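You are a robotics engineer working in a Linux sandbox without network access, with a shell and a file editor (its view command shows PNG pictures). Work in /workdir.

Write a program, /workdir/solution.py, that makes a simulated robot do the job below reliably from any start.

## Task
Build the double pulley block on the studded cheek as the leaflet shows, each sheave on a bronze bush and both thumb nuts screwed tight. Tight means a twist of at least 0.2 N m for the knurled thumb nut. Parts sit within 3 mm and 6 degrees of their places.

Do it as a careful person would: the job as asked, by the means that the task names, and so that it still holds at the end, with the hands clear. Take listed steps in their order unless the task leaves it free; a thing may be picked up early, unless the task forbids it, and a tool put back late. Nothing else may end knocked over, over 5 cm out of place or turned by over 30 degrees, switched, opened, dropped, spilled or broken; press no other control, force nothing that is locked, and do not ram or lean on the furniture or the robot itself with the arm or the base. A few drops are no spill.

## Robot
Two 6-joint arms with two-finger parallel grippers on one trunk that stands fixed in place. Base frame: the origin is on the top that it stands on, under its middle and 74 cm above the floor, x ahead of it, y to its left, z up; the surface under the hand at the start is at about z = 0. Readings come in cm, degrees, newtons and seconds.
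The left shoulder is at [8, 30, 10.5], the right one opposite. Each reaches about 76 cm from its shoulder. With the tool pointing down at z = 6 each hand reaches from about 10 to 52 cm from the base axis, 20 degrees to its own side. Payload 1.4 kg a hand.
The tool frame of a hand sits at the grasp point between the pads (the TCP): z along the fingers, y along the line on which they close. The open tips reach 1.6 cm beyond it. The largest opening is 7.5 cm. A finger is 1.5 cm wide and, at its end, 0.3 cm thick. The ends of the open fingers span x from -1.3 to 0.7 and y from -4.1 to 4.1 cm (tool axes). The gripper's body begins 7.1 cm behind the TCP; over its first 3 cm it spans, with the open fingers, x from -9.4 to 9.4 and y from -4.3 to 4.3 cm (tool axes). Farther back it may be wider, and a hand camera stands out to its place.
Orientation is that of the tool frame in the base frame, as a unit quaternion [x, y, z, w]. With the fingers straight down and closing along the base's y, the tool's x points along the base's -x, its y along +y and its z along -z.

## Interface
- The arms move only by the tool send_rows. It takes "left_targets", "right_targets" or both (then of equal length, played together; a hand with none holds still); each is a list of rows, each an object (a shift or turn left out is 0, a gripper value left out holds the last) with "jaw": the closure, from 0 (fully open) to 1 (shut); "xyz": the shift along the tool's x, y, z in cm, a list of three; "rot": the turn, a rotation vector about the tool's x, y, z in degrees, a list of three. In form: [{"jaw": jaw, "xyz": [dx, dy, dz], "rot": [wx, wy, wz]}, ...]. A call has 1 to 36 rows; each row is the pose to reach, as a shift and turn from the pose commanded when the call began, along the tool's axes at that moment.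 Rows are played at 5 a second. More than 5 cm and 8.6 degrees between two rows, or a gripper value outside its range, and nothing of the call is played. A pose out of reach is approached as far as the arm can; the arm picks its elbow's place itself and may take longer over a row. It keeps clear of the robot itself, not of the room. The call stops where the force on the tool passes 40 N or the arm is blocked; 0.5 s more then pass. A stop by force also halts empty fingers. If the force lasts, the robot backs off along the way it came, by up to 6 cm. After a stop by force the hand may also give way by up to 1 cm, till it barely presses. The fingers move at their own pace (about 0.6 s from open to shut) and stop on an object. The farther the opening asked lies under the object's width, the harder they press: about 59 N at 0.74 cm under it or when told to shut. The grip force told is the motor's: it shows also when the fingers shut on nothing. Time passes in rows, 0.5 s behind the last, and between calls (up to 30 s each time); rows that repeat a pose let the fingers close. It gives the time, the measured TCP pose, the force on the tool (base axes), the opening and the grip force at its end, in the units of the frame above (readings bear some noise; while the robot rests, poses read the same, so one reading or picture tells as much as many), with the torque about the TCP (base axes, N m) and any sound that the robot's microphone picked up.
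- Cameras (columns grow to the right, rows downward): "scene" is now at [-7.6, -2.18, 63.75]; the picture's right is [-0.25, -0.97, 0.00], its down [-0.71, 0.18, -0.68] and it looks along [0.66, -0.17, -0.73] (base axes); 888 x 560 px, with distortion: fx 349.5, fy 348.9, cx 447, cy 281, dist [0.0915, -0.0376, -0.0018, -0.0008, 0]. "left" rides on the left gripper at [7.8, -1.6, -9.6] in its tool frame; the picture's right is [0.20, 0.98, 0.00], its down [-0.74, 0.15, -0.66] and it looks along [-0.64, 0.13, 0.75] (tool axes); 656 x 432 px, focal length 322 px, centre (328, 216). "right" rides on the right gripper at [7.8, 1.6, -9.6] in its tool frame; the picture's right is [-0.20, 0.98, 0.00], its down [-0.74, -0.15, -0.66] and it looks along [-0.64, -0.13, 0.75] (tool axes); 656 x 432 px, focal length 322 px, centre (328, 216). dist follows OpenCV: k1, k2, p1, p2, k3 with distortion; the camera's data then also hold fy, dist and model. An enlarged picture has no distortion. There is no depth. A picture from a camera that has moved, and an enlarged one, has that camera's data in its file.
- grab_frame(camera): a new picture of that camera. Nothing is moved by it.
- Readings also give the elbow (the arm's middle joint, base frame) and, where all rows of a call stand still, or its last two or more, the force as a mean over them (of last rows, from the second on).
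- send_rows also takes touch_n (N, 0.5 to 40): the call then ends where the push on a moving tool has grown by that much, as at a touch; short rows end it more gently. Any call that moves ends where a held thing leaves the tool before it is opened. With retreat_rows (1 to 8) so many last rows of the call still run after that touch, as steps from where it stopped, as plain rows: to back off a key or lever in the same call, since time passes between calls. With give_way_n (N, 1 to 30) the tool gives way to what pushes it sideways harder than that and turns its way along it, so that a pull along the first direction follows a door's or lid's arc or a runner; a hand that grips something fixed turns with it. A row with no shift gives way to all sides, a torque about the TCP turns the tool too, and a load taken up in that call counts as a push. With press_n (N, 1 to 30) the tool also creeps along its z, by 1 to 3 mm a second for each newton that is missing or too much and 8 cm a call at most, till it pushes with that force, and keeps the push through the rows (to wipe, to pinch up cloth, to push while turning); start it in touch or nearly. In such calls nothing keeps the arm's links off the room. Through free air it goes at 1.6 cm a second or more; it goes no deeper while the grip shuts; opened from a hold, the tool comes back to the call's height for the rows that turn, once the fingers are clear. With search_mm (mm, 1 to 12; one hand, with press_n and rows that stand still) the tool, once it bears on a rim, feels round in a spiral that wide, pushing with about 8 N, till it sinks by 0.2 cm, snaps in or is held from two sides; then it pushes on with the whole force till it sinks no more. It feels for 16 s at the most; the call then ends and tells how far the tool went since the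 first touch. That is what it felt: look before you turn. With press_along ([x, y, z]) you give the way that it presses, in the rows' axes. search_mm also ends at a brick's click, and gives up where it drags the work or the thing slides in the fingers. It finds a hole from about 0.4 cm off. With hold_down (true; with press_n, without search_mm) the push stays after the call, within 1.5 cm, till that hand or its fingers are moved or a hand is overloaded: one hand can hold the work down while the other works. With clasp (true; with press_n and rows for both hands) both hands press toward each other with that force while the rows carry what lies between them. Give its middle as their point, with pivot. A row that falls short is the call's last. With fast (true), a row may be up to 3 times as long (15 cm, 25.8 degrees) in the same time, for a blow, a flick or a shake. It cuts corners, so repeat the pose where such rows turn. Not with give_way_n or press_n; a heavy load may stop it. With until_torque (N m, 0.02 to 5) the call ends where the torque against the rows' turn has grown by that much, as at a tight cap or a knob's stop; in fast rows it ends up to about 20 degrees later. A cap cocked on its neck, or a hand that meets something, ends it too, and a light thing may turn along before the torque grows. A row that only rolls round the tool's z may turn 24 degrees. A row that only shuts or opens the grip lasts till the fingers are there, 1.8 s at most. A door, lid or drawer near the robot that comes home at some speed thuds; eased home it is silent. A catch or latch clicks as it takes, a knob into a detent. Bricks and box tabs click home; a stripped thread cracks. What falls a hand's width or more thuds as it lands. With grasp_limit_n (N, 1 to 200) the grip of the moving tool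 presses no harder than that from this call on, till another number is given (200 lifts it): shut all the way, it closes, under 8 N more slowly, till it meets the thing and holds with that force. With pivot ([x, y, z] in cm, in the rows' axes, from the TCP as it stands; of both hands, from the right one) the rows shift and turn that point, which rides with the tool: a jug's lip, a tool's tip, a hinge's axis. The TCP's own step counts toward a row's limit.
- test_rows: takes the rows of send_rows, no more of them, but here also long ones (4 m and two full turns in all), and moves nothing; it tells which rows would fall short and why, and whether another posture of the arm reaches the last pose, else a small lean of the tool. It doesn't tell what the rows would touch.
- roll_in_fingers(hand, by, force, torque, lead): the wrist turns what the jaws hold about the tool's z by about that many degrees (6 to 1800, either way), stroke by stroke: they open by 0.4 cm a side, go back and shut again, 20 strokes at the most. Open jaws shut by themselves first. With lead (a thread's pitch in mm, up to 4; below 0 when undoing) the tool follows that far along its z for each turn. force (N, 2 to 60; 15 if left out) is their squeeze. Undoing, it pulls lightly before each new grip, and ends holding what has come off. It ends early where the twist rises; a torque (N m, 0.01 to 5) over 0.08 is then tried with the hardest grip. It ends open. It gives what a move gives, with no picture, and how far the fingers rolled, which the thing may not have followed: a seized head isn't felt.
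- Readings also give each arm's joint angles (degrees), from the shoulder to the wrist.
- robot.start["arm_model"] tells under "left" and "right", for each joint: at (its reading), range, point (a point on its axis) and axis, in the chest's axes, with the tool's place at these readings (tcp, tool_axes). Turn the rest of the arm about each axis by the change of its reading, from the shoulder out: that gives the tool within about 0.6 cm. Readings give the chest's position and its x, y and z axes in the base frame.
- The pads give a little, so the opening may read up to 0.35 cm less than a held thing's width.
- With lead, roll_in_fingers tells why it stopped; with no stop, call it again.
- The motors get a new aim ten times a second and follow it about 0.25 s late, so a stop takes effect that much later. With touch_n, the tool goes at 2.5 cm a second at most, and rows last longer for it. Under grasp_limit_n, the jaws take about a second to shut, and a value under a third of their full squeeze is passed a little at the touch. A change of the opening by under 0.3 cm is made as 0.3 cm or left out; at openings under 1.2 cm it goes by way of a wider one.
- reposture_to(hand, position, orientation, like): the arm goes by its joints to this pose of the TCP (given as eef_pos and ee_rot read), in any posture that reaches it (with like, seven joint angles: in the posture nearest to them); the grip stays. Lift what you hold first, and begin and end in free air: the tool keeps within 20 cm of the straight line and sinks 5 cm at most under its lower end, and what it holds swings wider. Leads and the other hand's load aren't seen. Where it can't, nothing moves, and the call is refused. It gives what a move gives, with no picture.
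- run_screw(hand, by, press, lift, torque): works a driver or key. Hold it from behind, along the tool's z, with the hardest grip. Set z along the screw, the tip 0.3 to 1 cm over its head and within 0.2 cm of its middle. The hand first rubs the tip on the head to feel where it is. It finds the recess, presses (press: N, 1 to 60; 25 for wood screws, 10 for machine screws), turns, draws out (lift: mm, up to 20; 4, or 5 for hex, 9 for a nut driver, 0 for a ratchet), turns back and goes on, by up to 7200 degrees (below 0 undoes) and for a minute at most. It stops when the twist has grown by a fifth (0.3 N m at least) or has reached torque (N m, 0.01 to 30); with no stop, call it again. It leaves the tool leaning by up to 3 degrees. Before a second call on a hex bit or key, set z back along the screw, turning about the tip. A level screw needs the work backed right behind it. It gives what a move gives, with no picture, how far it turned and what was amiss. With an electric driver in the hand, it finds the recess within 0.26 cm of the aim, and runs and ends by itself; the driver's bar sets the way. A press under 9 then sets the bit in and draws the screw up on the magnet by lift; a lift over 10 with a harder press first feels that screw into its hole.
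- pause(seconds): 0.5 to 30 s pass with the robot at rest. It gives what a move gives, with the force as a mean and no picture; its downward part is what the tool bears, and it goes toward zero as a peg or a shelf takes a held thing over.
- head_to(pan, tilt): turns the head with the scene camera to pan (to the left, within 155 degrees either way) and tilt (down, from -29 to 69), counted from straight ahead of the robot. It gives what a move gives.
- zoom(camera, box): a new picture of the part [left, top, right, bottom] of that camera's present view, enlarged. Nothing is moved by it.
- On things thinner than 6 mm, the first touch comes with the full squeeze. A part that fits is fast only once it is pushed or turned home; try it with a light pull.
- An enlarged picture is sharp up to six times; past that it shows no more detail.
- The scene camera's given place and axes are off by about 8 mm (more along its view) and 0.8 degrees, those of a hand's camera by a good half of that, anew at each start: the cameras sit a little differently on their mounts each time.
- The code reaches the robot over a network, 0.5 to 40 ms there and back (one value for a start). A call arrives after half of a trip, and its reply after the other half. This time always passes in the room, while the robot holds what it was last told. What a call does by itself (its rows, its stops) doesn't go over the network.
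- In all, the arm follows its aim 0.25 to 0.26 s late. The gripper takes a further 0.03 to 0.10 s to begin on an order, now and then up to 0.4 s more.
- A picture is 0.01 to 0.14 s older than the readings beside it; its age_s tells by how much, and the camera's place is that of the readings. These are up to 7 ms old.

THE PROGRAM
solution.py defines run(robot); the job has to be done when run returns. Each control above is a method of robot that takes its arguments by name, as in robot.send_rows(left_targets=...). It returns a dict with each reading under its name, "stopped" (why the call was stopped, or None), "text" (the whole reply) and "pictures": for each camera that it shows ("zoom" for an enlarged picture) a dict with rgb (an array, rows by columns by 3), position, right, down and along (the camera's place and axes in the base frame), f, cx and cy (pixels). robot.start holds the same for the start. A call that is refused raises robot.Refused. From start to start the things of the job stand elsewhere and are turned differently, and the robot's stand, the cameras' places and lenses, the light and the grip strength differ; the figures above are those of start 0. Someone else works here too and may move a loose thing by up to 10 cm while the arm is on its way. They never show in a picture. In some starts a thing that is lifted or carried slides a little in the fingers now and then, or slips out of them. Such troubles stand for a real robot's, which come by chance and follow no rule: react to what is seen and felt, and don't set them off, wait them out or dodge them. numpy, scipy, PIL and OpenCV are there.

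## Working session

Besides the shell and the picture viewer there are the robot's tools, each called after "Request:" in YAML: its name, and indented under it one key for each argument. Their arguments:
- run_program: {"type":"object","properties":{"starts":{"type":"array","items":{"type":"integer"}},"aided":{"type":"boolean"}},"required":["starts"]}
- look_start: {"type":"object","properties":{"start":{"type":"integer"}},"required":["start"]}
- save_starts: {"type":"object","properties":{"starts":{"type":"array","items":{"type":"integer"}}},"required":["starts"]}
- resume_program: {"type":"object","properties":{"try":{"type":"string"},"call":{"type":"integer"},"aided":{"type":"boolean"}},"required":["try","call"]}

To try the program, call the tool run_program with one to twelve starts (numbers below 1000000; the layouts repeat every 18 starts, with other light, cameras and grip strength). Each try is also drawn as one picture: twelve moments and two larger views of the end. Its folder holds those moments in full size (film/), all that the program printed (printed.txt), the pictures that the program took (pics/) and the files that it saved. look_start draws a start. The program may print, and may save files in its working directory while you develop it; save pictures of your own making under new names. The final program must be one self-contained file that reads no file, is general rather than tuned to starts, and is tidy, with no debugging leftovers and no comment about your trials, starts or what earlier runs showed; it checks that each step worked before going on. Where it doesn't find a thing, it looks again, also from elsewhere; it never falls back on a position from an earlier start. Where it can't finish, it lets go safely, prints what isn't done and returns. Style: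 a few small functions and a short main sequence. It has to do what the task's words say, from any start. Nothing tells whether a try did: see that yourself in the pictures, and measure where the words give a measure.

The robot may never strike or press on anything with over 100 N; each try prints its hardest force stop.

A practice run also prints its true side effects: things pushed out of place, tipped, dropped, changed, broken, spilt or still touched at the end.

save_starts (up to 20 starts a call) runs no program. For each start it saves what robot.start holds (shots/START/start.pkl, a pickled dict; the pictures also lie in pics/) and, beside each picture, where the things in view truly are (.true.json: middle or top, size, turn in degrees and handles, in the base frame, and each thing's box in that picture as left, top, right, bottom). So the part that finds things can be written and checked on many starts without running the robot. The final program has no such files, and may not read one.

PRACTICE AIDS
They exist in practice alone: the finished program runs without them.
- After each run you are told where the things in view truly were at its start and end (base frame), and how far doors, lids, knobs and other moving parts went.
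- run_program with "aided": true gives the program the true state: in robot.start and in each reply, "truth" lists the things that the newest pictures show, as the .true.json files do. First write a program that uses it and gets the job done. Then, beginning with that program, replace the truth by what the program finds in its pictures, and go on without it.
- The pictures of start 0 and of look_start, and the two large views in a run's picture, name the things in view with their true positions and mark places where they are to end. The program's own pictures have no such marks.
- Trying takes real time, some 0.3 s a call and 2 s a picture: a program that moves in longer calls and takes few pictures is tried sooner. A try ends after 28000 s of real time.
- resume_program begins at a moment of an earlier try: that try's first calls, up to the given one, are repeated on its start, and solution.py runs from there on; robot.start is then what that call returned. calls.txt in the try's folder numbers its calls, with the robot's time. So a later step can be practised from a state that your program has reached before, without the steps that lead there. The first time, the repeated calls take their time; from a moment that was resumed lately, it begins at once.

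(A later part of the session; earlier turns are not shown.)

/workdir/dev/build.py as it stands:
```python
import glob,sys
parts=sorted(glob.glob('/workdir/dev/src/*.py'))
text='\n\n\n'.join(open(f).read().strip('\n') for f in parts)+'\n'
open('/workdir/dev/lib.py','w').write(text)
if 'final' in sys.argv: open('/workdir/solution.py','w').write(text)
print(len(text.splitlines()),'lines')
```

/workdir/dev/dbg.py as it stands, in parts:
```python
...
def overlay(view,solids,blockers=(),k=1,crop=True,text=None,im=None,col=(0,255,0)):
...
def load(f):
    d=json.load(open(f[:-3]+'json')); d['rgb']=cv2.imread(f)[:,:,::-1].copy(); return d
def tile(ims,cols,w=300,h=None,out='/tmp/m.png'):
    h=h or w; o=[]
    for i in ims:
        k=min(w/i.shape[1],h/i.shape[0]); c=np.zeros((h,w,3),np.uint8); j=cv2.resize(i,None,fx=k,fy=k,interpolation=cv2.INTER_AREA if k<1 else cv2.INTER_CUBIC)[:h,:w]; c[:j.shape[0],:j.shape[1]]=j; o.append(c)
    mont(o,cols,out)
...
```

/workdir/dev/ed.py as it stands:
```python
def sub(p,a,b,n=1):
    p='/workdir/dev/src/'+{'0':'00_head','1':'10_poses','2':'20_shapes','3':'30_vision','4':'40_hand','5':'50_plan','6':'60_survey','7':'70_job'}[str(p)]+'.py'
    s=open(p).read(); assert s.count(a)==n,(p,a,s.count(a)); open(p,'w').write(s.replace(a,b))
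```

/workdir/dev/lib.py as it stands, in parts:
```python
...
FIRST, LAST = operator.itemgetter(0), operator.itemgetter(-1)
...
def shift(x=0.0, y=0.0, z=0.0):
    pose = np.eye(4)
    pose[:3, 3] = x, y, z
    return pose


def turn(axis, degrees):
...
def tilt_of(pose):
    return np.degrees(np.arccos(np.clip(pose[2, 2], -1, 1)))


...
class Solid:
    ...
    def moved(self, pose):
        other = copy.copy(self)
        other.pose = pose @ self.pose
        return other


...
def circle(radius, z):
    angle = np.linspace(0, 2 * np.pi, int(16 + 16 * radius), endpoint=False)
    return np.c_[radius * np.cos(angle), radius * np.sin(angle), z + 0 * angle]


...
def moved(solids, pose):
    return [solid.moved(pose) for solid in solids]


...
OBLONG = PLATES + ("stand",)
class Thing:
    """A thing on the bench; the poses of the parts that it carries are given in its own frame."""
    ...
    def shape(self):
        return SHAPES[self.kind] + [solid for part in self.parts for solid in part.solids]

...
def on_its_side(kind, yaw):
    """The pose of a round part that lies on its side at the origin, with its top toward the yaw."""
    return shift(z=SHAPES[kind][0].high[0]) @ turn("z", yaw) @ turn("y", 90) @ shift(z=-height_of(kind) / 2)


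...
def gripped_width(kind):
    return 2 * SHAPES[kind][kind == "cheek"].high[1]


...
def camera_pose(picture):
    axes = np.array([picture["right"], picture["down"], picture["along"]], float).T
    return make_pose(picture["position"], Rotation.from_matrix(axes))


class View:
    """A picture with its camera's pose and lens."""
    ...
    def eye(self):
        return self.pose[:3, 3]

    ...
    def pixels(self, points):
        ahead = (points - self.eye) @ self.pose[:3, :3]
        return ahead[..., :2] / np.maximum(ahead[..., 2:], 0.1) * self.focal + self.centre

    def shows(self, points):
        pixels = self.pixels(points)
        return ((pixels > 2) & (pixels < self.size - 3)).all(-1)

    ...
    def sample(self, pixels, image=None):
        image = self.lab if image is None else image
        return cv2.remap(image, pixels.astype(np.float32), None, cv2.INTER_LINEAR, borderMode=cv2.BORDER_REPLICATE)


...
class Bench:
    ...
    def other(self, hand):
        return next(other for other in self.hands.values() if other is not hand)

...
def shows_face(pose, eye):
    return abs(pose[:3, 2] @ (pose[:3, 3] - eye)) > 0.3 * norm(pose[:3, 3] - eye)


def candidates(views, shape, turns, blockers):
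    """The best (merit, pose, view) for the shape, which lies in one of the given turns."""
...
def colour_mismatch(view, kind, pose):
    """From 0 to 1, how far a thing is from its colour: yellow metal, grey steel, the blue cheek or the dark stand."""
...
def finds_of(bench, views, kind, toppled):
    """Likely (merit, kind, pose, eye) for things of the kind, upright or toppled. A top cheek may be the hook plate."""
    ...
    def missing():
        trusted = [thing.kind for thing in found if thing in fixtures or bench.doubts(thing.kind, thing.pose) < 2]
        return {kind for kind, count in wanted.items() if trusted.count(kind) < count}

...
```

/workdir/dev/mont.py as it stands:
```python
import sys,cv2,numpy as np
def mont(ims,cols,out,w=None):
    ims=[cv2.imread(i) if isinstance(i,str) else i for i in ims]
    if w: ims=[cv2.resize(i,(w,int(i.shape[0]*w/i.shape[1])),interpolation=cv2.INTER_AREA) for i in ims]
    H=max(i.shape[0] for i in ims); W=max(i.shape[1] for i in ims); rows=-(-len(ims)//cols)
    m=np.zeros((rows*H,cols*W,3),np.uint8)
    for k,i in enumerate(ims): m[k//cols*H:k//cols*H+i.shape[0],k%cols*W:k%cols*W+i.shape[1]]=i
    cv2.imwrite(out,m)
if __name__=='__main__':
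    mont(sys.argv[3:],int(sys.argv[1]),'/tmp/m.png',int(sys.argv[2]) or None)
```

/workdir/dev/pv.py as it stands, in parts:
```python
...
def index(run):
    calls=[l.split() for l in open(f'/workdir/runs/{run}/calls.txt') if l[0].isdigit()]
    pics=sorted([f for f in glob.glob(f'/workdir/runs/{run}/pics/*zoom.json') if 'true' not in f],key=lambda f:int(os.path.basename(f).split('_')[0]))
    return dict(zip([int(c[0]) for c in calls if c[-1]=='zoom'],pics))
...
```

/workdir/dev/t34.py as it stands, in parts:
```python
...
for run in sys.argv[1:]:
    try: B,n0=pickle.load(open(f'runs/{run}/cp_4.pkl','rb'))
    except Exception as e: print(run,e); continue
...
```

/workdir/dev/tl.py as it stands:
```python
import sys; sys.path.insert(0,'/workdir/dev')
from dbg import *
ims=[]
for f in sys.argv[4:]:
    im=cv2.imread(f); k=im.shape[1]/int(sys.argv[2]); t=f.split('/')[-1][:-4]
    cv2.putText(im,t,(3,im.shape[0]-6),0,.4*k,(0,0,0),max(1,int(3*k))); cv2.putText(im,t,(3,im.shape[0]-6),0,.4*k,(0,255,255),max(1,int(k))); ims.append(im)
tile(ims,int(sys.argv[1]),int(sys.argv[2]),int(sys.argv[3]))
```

```bash
cd /workdir && export PYTHONPATH=dev:$PYTHONPATH OMP_NUM_THREADS=1; python3 dev/tl.py 2 656 432 runs/036_start123/d0148.jpg runs/036_start123/d0151.jpg runs/036_start123/d0131.jpg runs/036_start123/d0133.jpg; grep SORT runs/036_start120/log.txt | tail -4 | cut -c250-600; grep -E 'mv' runs/036_start123/log.txt | tail -16 | cut -c1-170
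```

```text
9 sp(45,-13,0.0)114 sp(38,10,0.0)99
9 sp(45,-13,0.0)114 sp(38,10,0.0)106
1 sp(28,-14,0.0)119 sp(38,11,0.0)107
6 sp(38,10,0.0)124 sp(45,-13,0.0)121
[130 172]    mv l 35 [30.85  3.12  5.48] miss [ 0.21  0.08  0.35 -0.52 -0.13  0.66] F [1.0, -1.2, 3.0] Mz 0.06 op 3.9 drive
[132 173]    mv l 1 [31.06  3.31  5.  ] miss [-0.1  -0.01 -0.12  0.53 -0.36 -0.1 ] F [-1.5, 0.3, 1.2] Mz 0.08 op 3.9 settle
[134 174]    mv l 1 [34.51  1.34  1.76] miss [-0.18  0.12 -0.23 -0.13  0.55 -0.19] F [-2.4, 2.2, 0.3] Mz 0.06 op 3.9 pick
[135 175]    mv l 1 [34.72  1.17  1.64] miss [ 0.04 -0.04 -0.04  0.14  0.21 -0.14] F [-1.6, 2.1, 0.7] Mz 0.0 op 3.9 settle
[136 176]    mv l 2 [34.81  1.1   1.73] miss [ 0.09 -0.07  0.09 -0.22 -0.2   0.05] F [-0.5, 1.5, 0.6] Mz 0.0 op 2.41 pick
[137 177]    mv l 1 [34.56  1.46  2.47] miss [-0.12  0.25 -0.61  0.54  0.62 -0.15] F [0.3, -0.6, -3.1] Mz 0.02 op 2.41 pick
[138 178]    mv l 1 [31.41  3.27  5.31] miss [ 0.24 -0.1   0.18  0.22 -0.4   0.28] F [2.7, -5.3, 0.1] Mz 0.03 op 2.41 settle
[140 193]    mv l 39 [27.89 18.57  5.38] miss [-0.   -0.09  0.11  0.02 -1.11 -0.97] F [-3.0, 0.1, 1.7] Mz -0.08 op 2.41 drive
[141 194]    mv l 1 [27.85 18.58  2.74] miss [-0.04 -0.08 -0.03  0.    0.17  0.33] F [3.5, 0.1, -0.8] Mz -0.02 op 2.41 settle
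[142 195]    mv l 1 [27.9  18.67  1.93] miss [ 0.01  0.01  0.16 -0.16  0.25  0.4 ] F [-1.0, -0.1, 1.5] Mz -0.09 op 2.41 set_down
[143 196]    mv l 2 [28.03 18.66  2.  ] miss [ 0.13 -0.01  0.07 -0.35 -0.04  0.13] F [0.7, -0.2, 1.3] Mz 0.01 op 3.42 let_go
[144 198]    mv l 1 [27.92 18.68  9.95] miss [-0.11  0.02 -0.37 -0.02  0.76  0.36] F [-0.9, 0.5, -1.9] Mz -0.01 op 3.42 lift
[145 205]    mv l 29 [14.13 42.61 14.34] miss [ 0.12  0.03  0.24 -1.01 -0.14  0.16] F [1.7, 0.7, 0.1] Mz 0.03 op 3.42 drive
[147 216]    mv r 36 [25.82 13.8   5.52] miss [-0.3   0.03  0.31  0.45 -0.4   0.18] F [3.6, 4.2, 1.7] Mz -0.01 op 3.9 drive
[149 217]    mv r 1 [25.92 14.23  4.75] miss [-0.3  -0.14 -0.45 -0.69  0.28  0.41] F [-3.8, -9.0, -1.5] Mz 0.04 op 3.9 settle
[150 218]    mv r 1 [26.21 14.39  5.06] miss [-0.01  0.01 -0.15 -0.18  0.06  0.12] F [-1.1, -1.9, -0.7] Mz 0.03 op 3.9 settle
```

View /tmp/m.png

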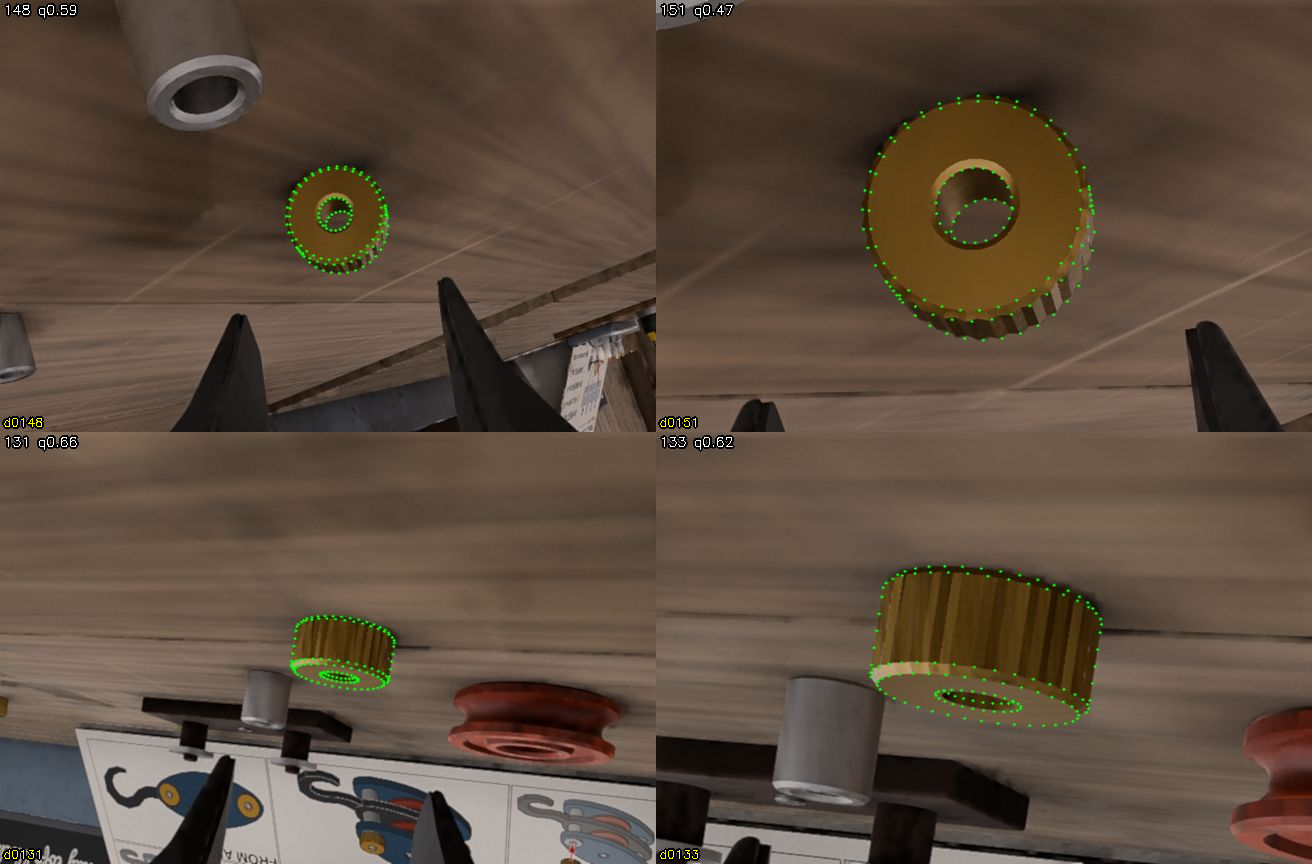

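```bash
cd /workdir && export PYTHONPATH=dev:$PYTHONPATH OMP_NUM_THREADS=1; cat dev/t32.py; cat dev/sv.py dev/pv.py; grep -h 'see . nut' runs/03[0-4]*/log.txt | grep -o 'q0\.[0-9]*' | sort | uniq -c | tr '\n' ' '
```

```text
# views that show a point: t32.py run x y [first last]
from dbg import *
import glob
run=sys.argv[1]; P=np.array([float(sys.argv[2]),float(sys.argv[3]),.8]); ims=[]; seen=[]
for f in sorted(glob.glob(f'runs/{run}/pics/*.json'),key=lambda f:int(os.path.basename(f).split('_')[0])):
    if 'true' in f or 'zoom' not in f: continue
    d=json.load(open(f)); d['rgb']=np.zeros((560,888,3) if d['position'][2]>60 else (432,656,3),np.uint8)
    v=View(d,camera_pose(d)); uv=v.pixels(P)
    if not v.shows(P) or (P-v.eye)@v.pose[:3,2]<1 or min(uv.min(),(v.size-uv).min())<40: continue
    n=int(os.path.basename(f).split('_')[0])
    if seen and n-seen[-1][0]<25 and norm(seen[-1][1]-v.eye)<1: continue
    seen.append((n,v.eye)); im=cv2.imread(f[:-4]+'png'); r=int(float(os.environ.get('R',9))*v.scale(P)); u=uv.astype(int)
    im=cv2.copyMakeBorder(im,r,r,r,r,0)[u[1]:u[1]+2*r,u[0]:u[0]+2*r]; im=cv2.resize(im,(260,260))
    cv2.putText(im,'%d eye %.0f %.0f %.0f'%(n,*v.eye),(3,14),0,.45,(0,255,255),1); ims.append(im)
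tile(ims[:24],6,260)
from dbg import *
import glob
def first_views(run):
    out=[]; 
    for f in sorted(glob.glob(f'/workdir/runs/{run}/pics/*zoom.png'),key=lambda f:int(os.path.basename(f).split('_')[0])):
        d=json.load(open(f[:-3]+'json'))
        if d['position'][2]<60: break
        if d['f']<450: continue
        p=load(f); v=View(p,camera_pose(p)); best=None
        for x in range(-10,71,20):
            for y in range(-80,81,20):
                m=np.array([x,y,0.]); e=norm(v.pixels(m)-v.size/2)
                if v.shows(m) and (best is None or e<best[0]): best=(e,m)
        if best is None: continue
        if any((best[1]==o[0]).all() for o in out) and len(out)>25: break
        out.append((best[1],10,v))
    return out
from dbg import *
import glob,re,functools
@functools.lru_cache(None)
def index(run):
    calls=[l.split() for l in open(f'/workdir/runs/{run}/calls.txt') if l[0].isdigit()]
    pics=sorted([f for f in glob.glob(f'/workdir/runs/{run}/pics/*zoom.json') if 'true' not in f],key=lambda f:int(os.path.basename(f).split('_')[0]))
    return dict(zip([int(c[0]) for c in calls if c[-1]=='zoom'],pics))
def hand_view(run,call,h):
    """sets the hand's reading from the picture (approx) and gives the view"""
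    p=load(index(run)[call][:-4]+'png')
    T=camera_pose(p)@inv(MOUNT[h.side]); h.reading=T
    return View(p,h.pose@h.mount)
def _m(pos,r,d,a): return make_pose(pos,Rotation.from_matrix(np.array([r,d,a]).T))
MOUNT={'left':_m([7.8,-1.6,-9.6],[.2,.98,0],[-.74,.15,-.66],[-.64,.13,.75]),'right':_m([7.8,1.6,-9.6],[-.2,.98,0],[-.74,-.15,-.66],[-.64,-.13,.75])}
      1 q0.55       2 q0.59       1 q0.61       2 q0.62       3 q0.63       5 q0.64       4 q0.65       1 q0.67       1 q0.68       2 q0.72       3 q0.73       4 q0.74       4 q0.75       3 q0.76       2 q0.78       2 q0.79       3 q0.81       1 q0.83 
```

```bash
cd /workdir && export PYTHONPATH=dev:$PYTHONPATH OMP_NUM_THREADS=1; R=10 python3 dev/t32.py 036_start120 50.8 -37.7
```

```text
(no output)
```

View /tmp/m.png

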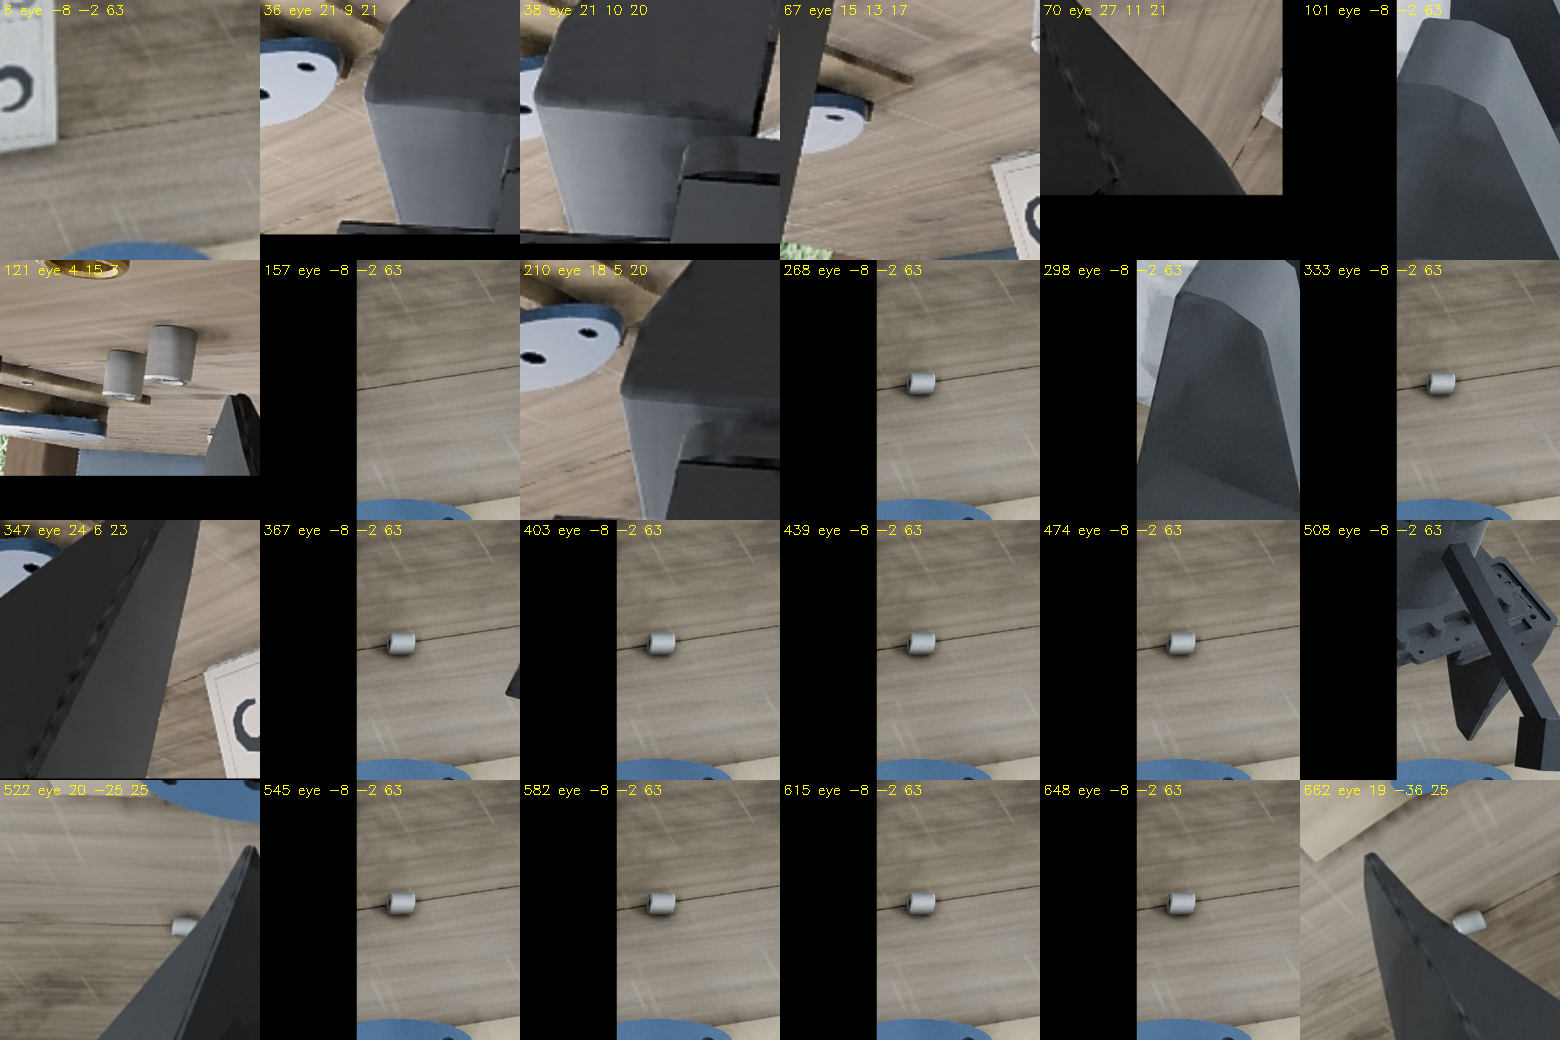

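```bash
cd /workdir && export PYTHONPATH=dev:$PYTHONPATH OMP_NUM_THREADS=1; cat > dev/t43.py <<'EOF'
# toppled finds: t43.py run first last kinds
from dbg import *
import lib, pv
run=sys.argv[1]; a,b=int(sys.argv[2]),int(sys.argv[3]); idx=pv.index(run)
B,_=pickle.load(open(f'runs/{run}/cp_4.pkl','rb'))
views=[]
for c in range(a,b+1):
    if c in idx:
        p=load(idx[c][:-4]+'png')
        if p['position'][2]<60 or p['f']<450: continue
        v=View(p,B.scene_error@camera_pose(p)); best=None
        for x in range(-10,71,20):
            for y in range(-80,81,20):
                m=np.array([x,y,0.]); e=norm(v.pixels(m)-v.size/2)
                if v.shows(m) and (best is None or e<best[0]): best=(e,m)
        views.append((best[1],10,v))
lib.shows_face=lambda *a: True
for kind in sys.argv[4:]:
    t0=time.time(); F=sorted(finds_of(B,views,kind,True),key=FIRST,reverse=True)
    print(kind,len(views),'%.0fs'%(time.time()-t0),' '.join('(%.0f,%.0f,f%.1f)%.0f'%(*p[:2,3],abs(p[:3,2]@(p[:3,3]-e))/norm(p[:3,3]-e),100*m) for m,_,p,e in F))
EOF
python3 dev/t43.py 036_start120 229 256 spacer bush nut; for r in 034_start109 034_start113 034_start116 034_start121 034_start122; do python3 dev/t43.py $r 4 32 spacer bush nut; done
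```

```text
spacer 27 11s 
bush 27 8s 
nut 27 7s 
spacer 24 9s 
bush 24 7s 
nut 24 6s 
spacer 28 10s 
bush 28 10s 
nut 28 10s 
spacer 25 10s 
bush 25 9s (50,-18,f0.0)96 (50,-18,f0.0)95
nut 25 9s 
spacer 27 9s 
bush 27 10s 
nut 27 8s 
spacer 22 10s 
bush 22 8s 
nut 22 6s 
```

```bash
cd /workdir && export PYTHONPATH=dev:$PYTHONPATH OMP_NUM_THREADS=1; cat > dev/t44.py <<'EOF'
exec(open('dev/t43.py').read().split('for kind in')[0])
for kind in sys.argv[4:]:
    turns=[on_its_side(kind,yaw) for yaw in range(0,180,15)]
    C=sorted(candidates(views,SHAPES[kind],turns,B.all('leaflet')[0].solids),key=FIRST,reverse=True)
    print(kind,' '.join('(%.0f,%.0f,f%.1f)%.0f-%.0f'%(*p[:2,3],abs(p[:3,2]@(p[:3,3]-v.eye))/norm(p[:3,3]-v.eye),100*m,40*colour_mismatch(v,kind,p)) for m,p,v in C[:9]))
    if os.environ.get('V'): tile([overlay(v,moved(SHAPES[kind],p),k=3) for m,p,v in C[:12]],6,200)
EOF
V=1 python3 dev/t44.py 036_start120 229 256 spacer; python3 dev/t44.py 036_start120 126 153 bush;  for r in 034_start109 034_start113 034_start116 034_start121 034_start122; do python3 dev/t44.py $r 4 32 spacer; done
```

```text
spacer (45,11,f0.0)97-40 (56,-33,f0.1)96-0 (48,-14,f0.7)96-0 (50,-39,f0.1)89-0 (50,-39,f0.2)87-0 (45,11,f0.0)86-40 (17,21,f0.0)85-40 (39,10,f0.6)83-0 (26,0,f0.0)78-24
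bush (30,11,f0.4)121-0 (45,11,f0.0)106-0 (45,12,f0.7)95-22 (32,29,f0.0)94-0 (1,-4,f0.1)94-40 (21,-60,f0.0)93-40 (35,-62,f0.0)92-34 (56,-33,f0.1)82-40 (21,-59,f0.0)81-40
spacer (32,-24,f0.0)91-23 (-2,-43,f0.0)90-0 (29,-37,f0.0)90-16 (-2,-43,f0.0)89-0 (13,-35,f0.0)88-0 (0,-55,f0.0)87-0 (0,-55,f0.0)87-0 (0,-54,f0.0)87-0 (13,16,f0.0)77-40
spacer (59,-20,f0.0)98-0 (46,22,f0.7)96-6 (36,34,f0.7)95-11 (36,34,f0.7)92-11 (37,9,f0.0)92-40 (30,14,f0.0)91-40 (28,18,f0.0)87-40 (70,28,f0.0)84-8 (60,-20,f0.0)82-0
spacer (34,-16,f0.0)99-28 (45,-48,f0.0)97-12 (50,-18,f0.0)95-4 (2,-60,f0.0)92-0 (50,-18,f0.0)90-40 (43,-13,f0.7)90-0 (2,-61,f0.0)89-0 (1,-58,f0.0)88-0 (50,-18,f0.0)87-40
spacer (38,17,f0.0)98-31 (44,-19,f0.7)95-12 (31,-49,f0.0)90-26 (41,-25,f0.0)90-40 (63,-37,f0.1)87-0 (63,-37,f0.0)86-0 (35,-63,f0.0)85-28 (-6,-34,f0.0)84-13 (-6,-35,f0.0)82-13
spacer (42,2,f0.6)99-26 (39,-21,f0.0)94-40 (9,-60,f0.0)93-0 (14,-15,f0.0)90-33 (-0,-3,f0.0)88-0 (39,-21,f0.0)88-40 (35,-11,f0.6)82-30 (0,-3,f0.0)80-0 (1,-6,f0.0)80-0
```

View /tmp/m.png

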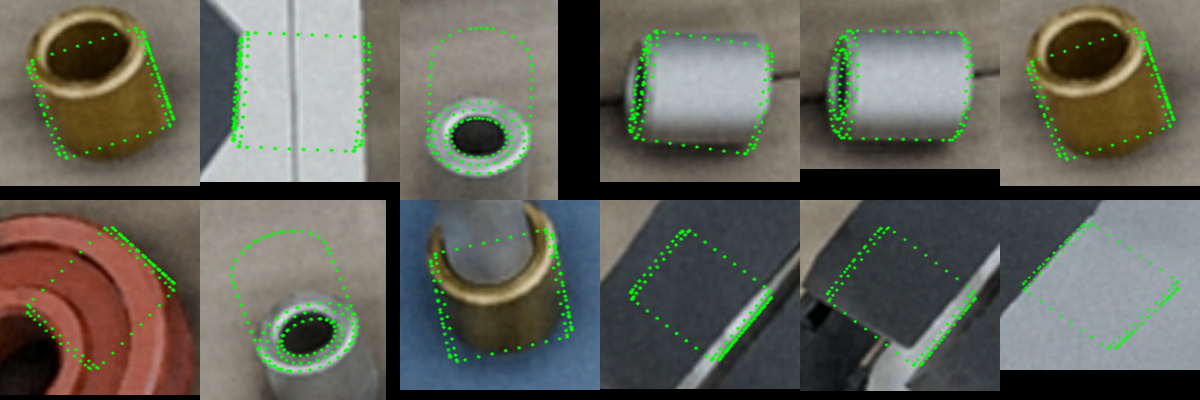

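```bash
cd /workdir && for f in runs/02[2-9]*/log.txt runs/03[0-5]*/log.txt; do grep -H -E 'SETBACK.*(not in the fingers|shifted in)' $f | sed 's/runs.//; s/.log.txt//' | cut -c1-150; done; ls -d runs/02[2-9]* runs/03[0-5]* | wc -l
```

```text
025_start0:[657 861] SETBACK the nut is not in the fingers < attempt tighten stroke
029_start50:[849 954] SETBACK the washer is not in the fingers < attempt add_part pick move
031_start104:[528 654] SETBACK the sheave is not in the fingers < attempt add_part pick move
031_start94:[326 459] SETBACK the sheave is not in the fingers < attempt add_part pick settle move
031_start96:[271 376] SETBACK the hook plate is not in the fingers < attempt add_part pick settle move
034_start115:[260 377] SETBACK the hook plate is not in the fingers < attempt add_part pick settle move
034_start115:[579 802] SETBACK the nut is not in the fingers < attempt add_part put_on travel drive move
034_start122:[41 70] SETBACK the cheek is not in the fingers < attempt move_cheek set_down settle move
035_start115:[648 878] SETBACK the nut is not in the fingers < attempt add_part put_on travel drive move
44
```

```bash
cd /workdir && export PYTHONPATH=dev:$PYTHONPATH OMP_NUM_THREADS=1; cat > dev/t44.py <<'EOF'
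exec(open('dev/t43.py').read().split('for kind in')[0])
def iso(view,kind,pose):
    th=Thing(kind,pose); ring=view.sample(view.pixels(circle(2.4,0)+th.middle)[None])[0]; ins=view.sample(view.pixels(circle(.5,0)+th.middle)[None])[0]
    m=np.median(ring,0); return np.percentile(norm(ring-m,axis=1),80), np.percentile(norm(ins-m,axis=1),50)
for kind in sys.argv[4:]:
    turns=[on_its_side(kind,yaw) for yaw in range(0,180,15)]
    C=sorted(candidates(views,SHAPES[kind],turns,B.all('leaflet')[0].solids),key=lambda c:c[0]-.4*colour_mismatch(c[2],kind,c[1]),reverse=True)
    print(kind,' '.join('(%.0f,%.0f)%.0f[%.0f %.0f]'%(*p[:2,3],100*m-40*colour_mismatch(v,kind,p),*iso(v,kind,p)) for m,p,v in C[:8]))
EOF
python3 dev/t44.py 036_start120 229 256 spacer; python3 dev/t44.py 036_start120 126 153 bush;  for r in 034_start109 034_start113 034_start116 034_start121 034_start122; do python3 dev/t44.py $r 4 32 spacer bush nut; done
```

```text
spacer (56,-33)96[29 30] (48,-14)96[10 3] (50,-39)89[8 29] (50,-39)87[8 29] (39,10)83[7 7] (13,-36)75[31 4] (12,-35)75[31 8] (21,-63)72[36 2]
bush (30,11)121[5 35] (45,11)106[3 45] (32,29)94[35 42] (16,21)78[36 42] (15,23)75[36 20] (45,12)73[8 22] (17,22)71[37 40] (35,-62)57[42 2]
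spacer (-2,-43)90[44 43] (-2,-43)89[43 43] (13,-35)88[43 3] (0,-55)87[47 7] (0,-55)87[45 10] (0,-54)87[44 10] (29,-37)73[9 32] (32,-24)68[5 27]
bush (28,-37)96[9 27] (32,-24)93[5 24] (31,-38)90[10 8] (31,-38)87[10 8] (34,-24)81[8 16] (15,13)75[38 38] (55,-43)75[21 27] (25,-48)75[43 4]
nut (34,-44)93[6 3] (32,-42)91[7 3] (48,-27)90[26 43] (10,-21)89[21 2] (9,-18)86[7 3] (64,-23)85[19 35] (48,-27)82[7 59] (55,-42)82[21 15]
spacer (59,-20)98[25 25] (46,22)91[9 12] (36,34)85[14 9] (60,-20)82[26 26] (36,34)81[13 8] (70,28)76[36 3] (17,47)67[22 13] (44,-38)64[1 1]
bush (37,9)95[40 46] (30,14)89[3 30] (28,18)88[4 30] (46,0)85[35 40] (47,3)85[53 33] (37,11)84[45 45] (30,14)80[3 30] (12,-32)77[30 29]
nut (48,-23)93[23 33] (62,-21)72[34 1] (61,-20)71[30 31] (63,-21)71[33 1] (57,-20)68[27 27] (12,30)63[21 20] (18,-38)63[36 5] (17,-36)61[34 4]
spacer (2,-60)92[55 2] (50,-18)91[6 39] (43,-13)90[9 3] (2,-61)89[55 1] (1,-58)88[53 2] (15,1)86[21 43] (40,-9)85[8 4] (45,-48)85[6 4]
bush (50,-18)106[5 39] (50,-18)105[5 39] (34,-16)89[5 29] (45,-47)86[7 4] (45,-47)84[7 3] (53,-18)82[8 11] (44,-46)80[7 4] (18,-36)70[41 6]
nut (44,-46)86[6 4] (44,-47)86[7 5] (46,-48)84[7 4] (36,-38)84[7 3] (37,-41)79[6 3] (38,-42)73[6 3] (53,-45)72[16 33] (37,-41)58[6 3]
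spacer (63,-37)87[33 33] (63,-37)86[42 42] (44,-19)83[8 5] (62,-37)77[42 42] (16,41)74[3 5] (-6,-34)71[22 2] (-6,-33)69[18 1] (-6,-34)69[20 1]
bush (34,-62)91[38 6] (35,-63)84[38 7] (43,-25)83[13 22] (-6,-31)82[17 2] (38,17)81[6 32] (31,-49)80[23 22] (37,32)79[49 26] (37,18)75[8 22]
nut (50,-22)96[20 32] (50,-22)85[16 33] (-6,-41)76[22 2] (-6,-41)75[22 3] (-6,-39)75[22 4] (-6,-38)73[22 3] (-6,-40)71[22 2] (-6,-39)71[22 3]
spacer (9,-60)93[28 20] (-0,-3)88[15 11] (0,-3)80[16 11] (1,-6)80[21 11] (32,-10)75[3 22] (42,2)73[5 7] (1,-36)73[39 6] (3,-42)72[46 2]
bush (39,-21)97[4 33] (42,-21)95[7 5] (19,-28)90[35 5] (40,-20)86[8 8] (39,-21)83[4 34] (14,-15)79[3 26] (14,-15)78[3 27] (18,-27)78[36 5]
nut (35,-47)94[28 38] (19,-28)89[35 5] (10,-60)85[23 10] (9,-57)78[21 14] (17,-27)75[36 4] (18,-27)74[34 5] (8,-57)72[25 15] (18,-28)72[34 6]
```

```bash
cd /workdir && export PYTHONPATH=dev:$PYTHONPATH OMP_NUM_THREADS=1; cp -r dev/src dev/src_ctx6; python3 - <<'EOF'
from ed import sub
sub(6,"if quality < (0.41 if thing.parts else 0.5):","if quality < (0.41 if thing.parts or not reach else 0.5):")
sub(6,'''    guesses, height = [], shape[0].high[2] if tilt_of(turns[0]) < 8 else 1.8
    for middle, half, view in views:
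        count = int(half * height / (0.15 * view.eye[2])) + 1
        for x, y in itertools.product((np.arange(count) * 2 + 1 - count) * half / count, repeat=2):
            poses = [pose for pose in shift(*middle + [x, y, 0]) @ turns if shows_face(pose, view.eye)]
''','''    guesses, toppled = [], tilt_of(turns[0]) > 20
    for middle, half, view in views:
        count = int(half * (1.8 if toppled else shape[0].high[2]) / (0.15 * view.eye[2])) + 1
        for x, y in itertools.product((np.arange(count) * 2 + 1 - count) * half / count, repeat=2):
            poses = [pose for pose in shift(*middle + [x, y, 0]) @ turns if toppled or shows_face(pose, view.eye)]
''')
sub(6,'''def finds_of(''','''def stands_out(view, thing):
    """From 0 to 1, how clearly a round part lies by itself on plain bench."""
    inside, around = (view.sample(view.pixels(circle(radius, 0) + thing.middle)[None])[0]
                      for radius in (0.5, gripped_width(thing.kind) / 2 + 1.5))
    contrast, clutter = (norm(colours - np.median(around, axis=0), axis=1) for colours in (inside, around))
    return np.clip(np.median(contrast) / (1.5 * np.percentile(clutter, 80) + 0.1) - 1, 0, 1)


def finds_of(''')
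sub(6,'''        ends = (pose, pose @ turn("z", 180)) if kind == "top cheek" else ()
''','''        if toppled:
            merit = 0.6 + merit / 3 + 0.12 * stands_out(view, Thing(kind, pose))
        ends = (pose, pose @ turn("z", 180)) if kind == "top cheek" else ()
''')
sub(6,"score = merit - 0.1 * toppled - 0.4","score = merit - 0.4")
sub(6,"for kind in sorted(missing() - set(OBLONG)) if bench.setbacks else ():",'for kind in sorted(missing() - {"washer", *OBLONG}) if bench.setbacks else ():')
sub(6,'''        return norm(other.middle - thing.middle) > (1.3 if other.kind != thing.kind else 3 if one_view else 5.5)''',
'''        least = (3 if one_view else 5.5) if other.kind == thing.kind else 2 if thing.toppled else 1.3
        return norm(other.middle - thing.middle) > least''')
EOF
python3 dev/build.py; sed -i '/^lib.shows_face/d' dev/t43.py;  python3 dev/t43.py 036_start120 229 256 spacer bush nut;  python3 dev/t43.py 036_start120 126 153 bush; python3 dev/t43.py 034_start122 4 32 spacer bush nut sheave
```

```text
1584 lines
spacer 27 9s (50,-39,f0.1)102 (50,-39,f0.2)101
bush 27 10s (45,11,f0.0)106
nut 27 7s 
bush 27 10s (30,11,f0.4)112 (45,11,f0.0)107
spacer 22 9s 
bush 22 10s (39,-21,f0.0)104 (39,-21,f0.1)100 (14,-15,f0.0)98 (14,-15,f0.0)98
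nut 22 7s 
sheave 22 7s (52,-12,f0.7)96 (54,-12,f0.7)96 (54,-12,f0.7)96
```

Request:
run_program:
  starts: [123,115,120]
  aided: true

```text
start 123: the program ran to its end; ended at 668 s after 495 calls; force stops 0; side effects: none; picture: runs/037_start123/film.png
truly, at the start (base frame, cm): studded cheek middle [30.5, -10.1, 3.9], turned -87.0 degrees; hook plate middle [31.5, -37.9, 2.2], turned -90.0 degrees; top cheek middle [40.7, -35.3, 2.2], turned -90.0 degrees; bronze bush middle [19.7, -8.8, 0.9], turned -69.0 degrees; rope sheave middle [40.4, 4.8, 0.8], turned 114.0 degrees; steel spacer middle [38.8, -4.4, 0.9], turned 103.0 degrees; steel spacer middle [32.2, 10.2, 0.9], turned -52.0 degrees; bronze bush middle [19.4, -14.8, 0.9], turned -2.0 degrees; rope sheave middle [48.9, 15.0, 0.8], turned -53.0 degrees; steel spacer middle [23.1, 10.0, 0.9], turned 12.0 degrees; steel spacer middle [36.3, 13.8, 0.9], turned 156.0 degrees; thick washer middle [46.5, -7.0, 2.3], turned -90.0 degrees; thick washer middle [46.5, -13.0, 2.3], turned -90.0 degrees; knurled thumb nut middle [33.8, 0.6, 0.6], turned -178.0 degrees; knurled thumb nut middle [47.8, -30.3, 0.6], turned 115.0 degrees; pulley leaflet middle [65.5, -10.1, 13.3], turned -89.0 degrees
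truly, at the end (base frame, cm): studded cheek middle [15.6, 2.8, 3.9], turned -73.0 degrees; hook plate middle [31.5, -37.9, 2.2], turned -90.0 degrees; top cheek middle [40.7, -35.3, 2.2], turned -90.0 degrees; bronze bush middle [19.7, -8.8, 0.9], turned -69.0 degrees; rope sheave middle [40.4, 4.8, 0.8], turned 114.0 degrees; steel spacer middle [38.8, -4.4, 0.9], turned 103.0 degrees; steel spacer middle [32.2, 10.2, 0.9], turned -52.0 degrees; bronze bush middle [19.4, -14.8, 0.9], turned -2.0 degrees; rope sheave middle [48.9, 15.0, 0.8], turned -53.0 degrees; steel spacer middle [23.1, 10.0, 0.9], turned 12.0 degrees; steel spacer middle [36.3, 13.8, 0.9], turned 156.0 degrees; thick washer middle [46.5, -7.0, 2.3], turned -90.0 degrees; thick washer middle [46.5, -13.0, 2.3], turned -90.0 degrees; knurled thumb nut middle [31.3, -9.0, 1.2], turned -145.0 degrees; knurled thumb nut middle [17.0, -1.7, 7.6], turned 111.0 degrees
[207] Setback: the nut is not where it was
[241] Setback: the nut is not where it was

start 115: the program ran to its end; ended at 237 s after 133 calls; force stops 0; side effects: none; picture: runs/037_start115/film.png
truly, at the start (base frame, cm): studded cheek middle [44.6, -39.0, 3.9], turned -63.0 degrees; hook plate middle [56.2, -32.8, 2.2], turned -45.0 degrees; top cheek middle [60.8, -24.5, 2.2], turned -45.0 degrees; bronze bush middle [60.9, -15.3, 0.9], turned -79.0 degrees; rope sheave middle [37.1, -9.4, 0.8], turned -88.0 degrees; steel spacer middle [38.0, 9.0, 0.9], turned 34.0 degrees; steel spacer middle [27.3, -10.2, 0.9], turned 90.0 degrees; bronze bush middle [35.0, -16.3, 0.9], turned -28.0 degrees; rope sheave middle [26.1, -1.2, 0.8], turned -29.0 degrees; steel spacer middle [17.1, 15.0, 0.9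], turned -155.0 degrees; steel spacer middle [21.7, 15.5, 0.9], turned -42.0 degrees; thick washer middle [44.9, -0.4, 2.3], turned -45.0 degrees; thick washer middle [48.5, -3.3, 1.6], turned -39.0 degrees; knurled thumb nut middle [23.3, -21.3, 0.6], turned 93.0 degrees; knurled thumb nut middle [44.4, -14.3, 0.6], turned -137.0 degrees; pulley leaflet middle [56.7, 15.0, 13.3], turned -44.0 degrees
truly, at the end (base frame, cm): studded cheek middle [16.8, 4.1, 3.9], turned -76.0 degrees; hook plate middle [56.2, -32.8, 2.2], turned -45.0 degrees; rope sheave middle [37.1, -9.4, 0.8], turned -88.0 degrees; steel spacer middle [38.0, 9.0, 0.9], turned 34.0 degrees; steel spacer middle [27.3, -10.2, 0.9], turned 90.0 degrees; bronze bush middle [35.0, -16.3, 0.9], turned -28.0 degrees; rope sheave middle [26.1, -1.2, 0.8], turned -29.0 degrees; steel spacer middle [17.1, 15.0, 0.9], turned -155.0 degrees; steel spacer middle [21.7, 15.5, 0.9], turned -42.0 degrees; thick washer middle [44.9, -0.4, 2.3], turned -45.0 degrees; knurled thumb nut middle [30.9, -24.1, 1.2], turned 12.0 degrees; knurled thumb nut middle [44.4, -14.3, 0.6], turned -137.0 degrees; pulley leaflet middle [56.7, 15.0, 13.3], turned -44.0 degrees
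failed ^^
  File "/workdir/dev/harness.py", line 54, in sight
    try: return sight0(bench,hand,thing,*a,**k)
                ~~~~~~^^^^^^^^^^^^^^^^^^^^^^^^^
  File "/workdir/dev/lib.py", line 994, in sight
    raise Trouble(f"the {thing.kind} is not where it was")
lib.Trouble: the nut is not where it was

start 120: the program ran to its end; ended at 672 s after 435 calls; force stops 0; side effects: none; picture: runs/037_start120/film.png
truly, at the start (base frame, cm): studded cheek middle [27.3, 5.2, 3.9], turned -105.0 degrees; hook plate middle [26.5, -32.9, 2.2], turned -90.0 degrees; top cheek middle [35.7, -30.3, 2.2], turned -90.0 degrees; bronze bush middle [15.4, 1.0, 0.9], turned 27.0 degrees; rope sheave middle [15.0, 23.5, 0.8], turned -111.0 degrees; steel spacer middle [28.9, -13.8, 0.9], turned -135.0 degrees; steel spacer middle [38.6, 10.5, 0.9], turned -12.0 degrees; bronze bush middle [45.1, 12.0, 0.9], turned 137.0 degrees; rope sheave middle [31.1, 31.8, 0.8], turned 172.0 degrees; steel spacer middle [26.1, -8.1, 0.9], turned 87.0 degrees; steel spacer middle [45.9, -12.8, 0.9], turned -34.0 degrees; thick washer middle [41.5, -2.0, 2.3], turned -90.0 degrees; thick washer middle [41.5, -8.0, 2.3], turned -90.0 degrees; knurled thumb nut middle [18.4, -12.5, 0.6], turned 111.0 degrees; knurled thumb nut middle [13.7, -11.2, 0.6], turned -177.0 degrees; pulley leaflet middle [60.2, -9.8, 13.3], turned -90.0 degrees
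truly, at the end (base frame, cm): studded cheek middle [25.7, 1.6, 3.9], turned -48.0 degrees; hook plate middle [26.5, -32.9, 2.2], turned -90.0 degrees; top cheek middle [35.7, -30.3, 2.2], turned -90.0 degrees; bronze bush middle [25.7, 1.7, 1.7], turned -43.0 degrees; rope sheave middle [15.0, 23.5, 0.8], turned -111.0 degrees; steel spacer middle [22.5, 5.0, 1.7], turned -23.0 degrees; steel spacer middle [38.6, 10.5, 0.9], turned -12.0 degrees; bronze bush middle [45.1, 12.0, 0.9], turned 137.0 degrees; rope sheave middle [31.1, 31.8, 0.8], turned 172.0 degrees; steel spacer middle [51.2, -36.2, 0.7], turned -11.0 degrees; steel spacer middle [45.9, -12.8, 0.9], turned -34.0 degrees; thick washer middle [41.5, -2.0, 2.3], turned -90.0 degrees; thick washer middle [41.5, -8.0, 2.3], turned -90.0 degrees; knurled thumb nut middle [18.4, -12.5, 0.6], turned 111.0 degrees; knurled thumb nut middle [13.7, -11.2, 0.6], turned -177.0 degrees
[334] Setback: the spacer is not where it was
[368] Setback: there is no way to grip the spacer
```

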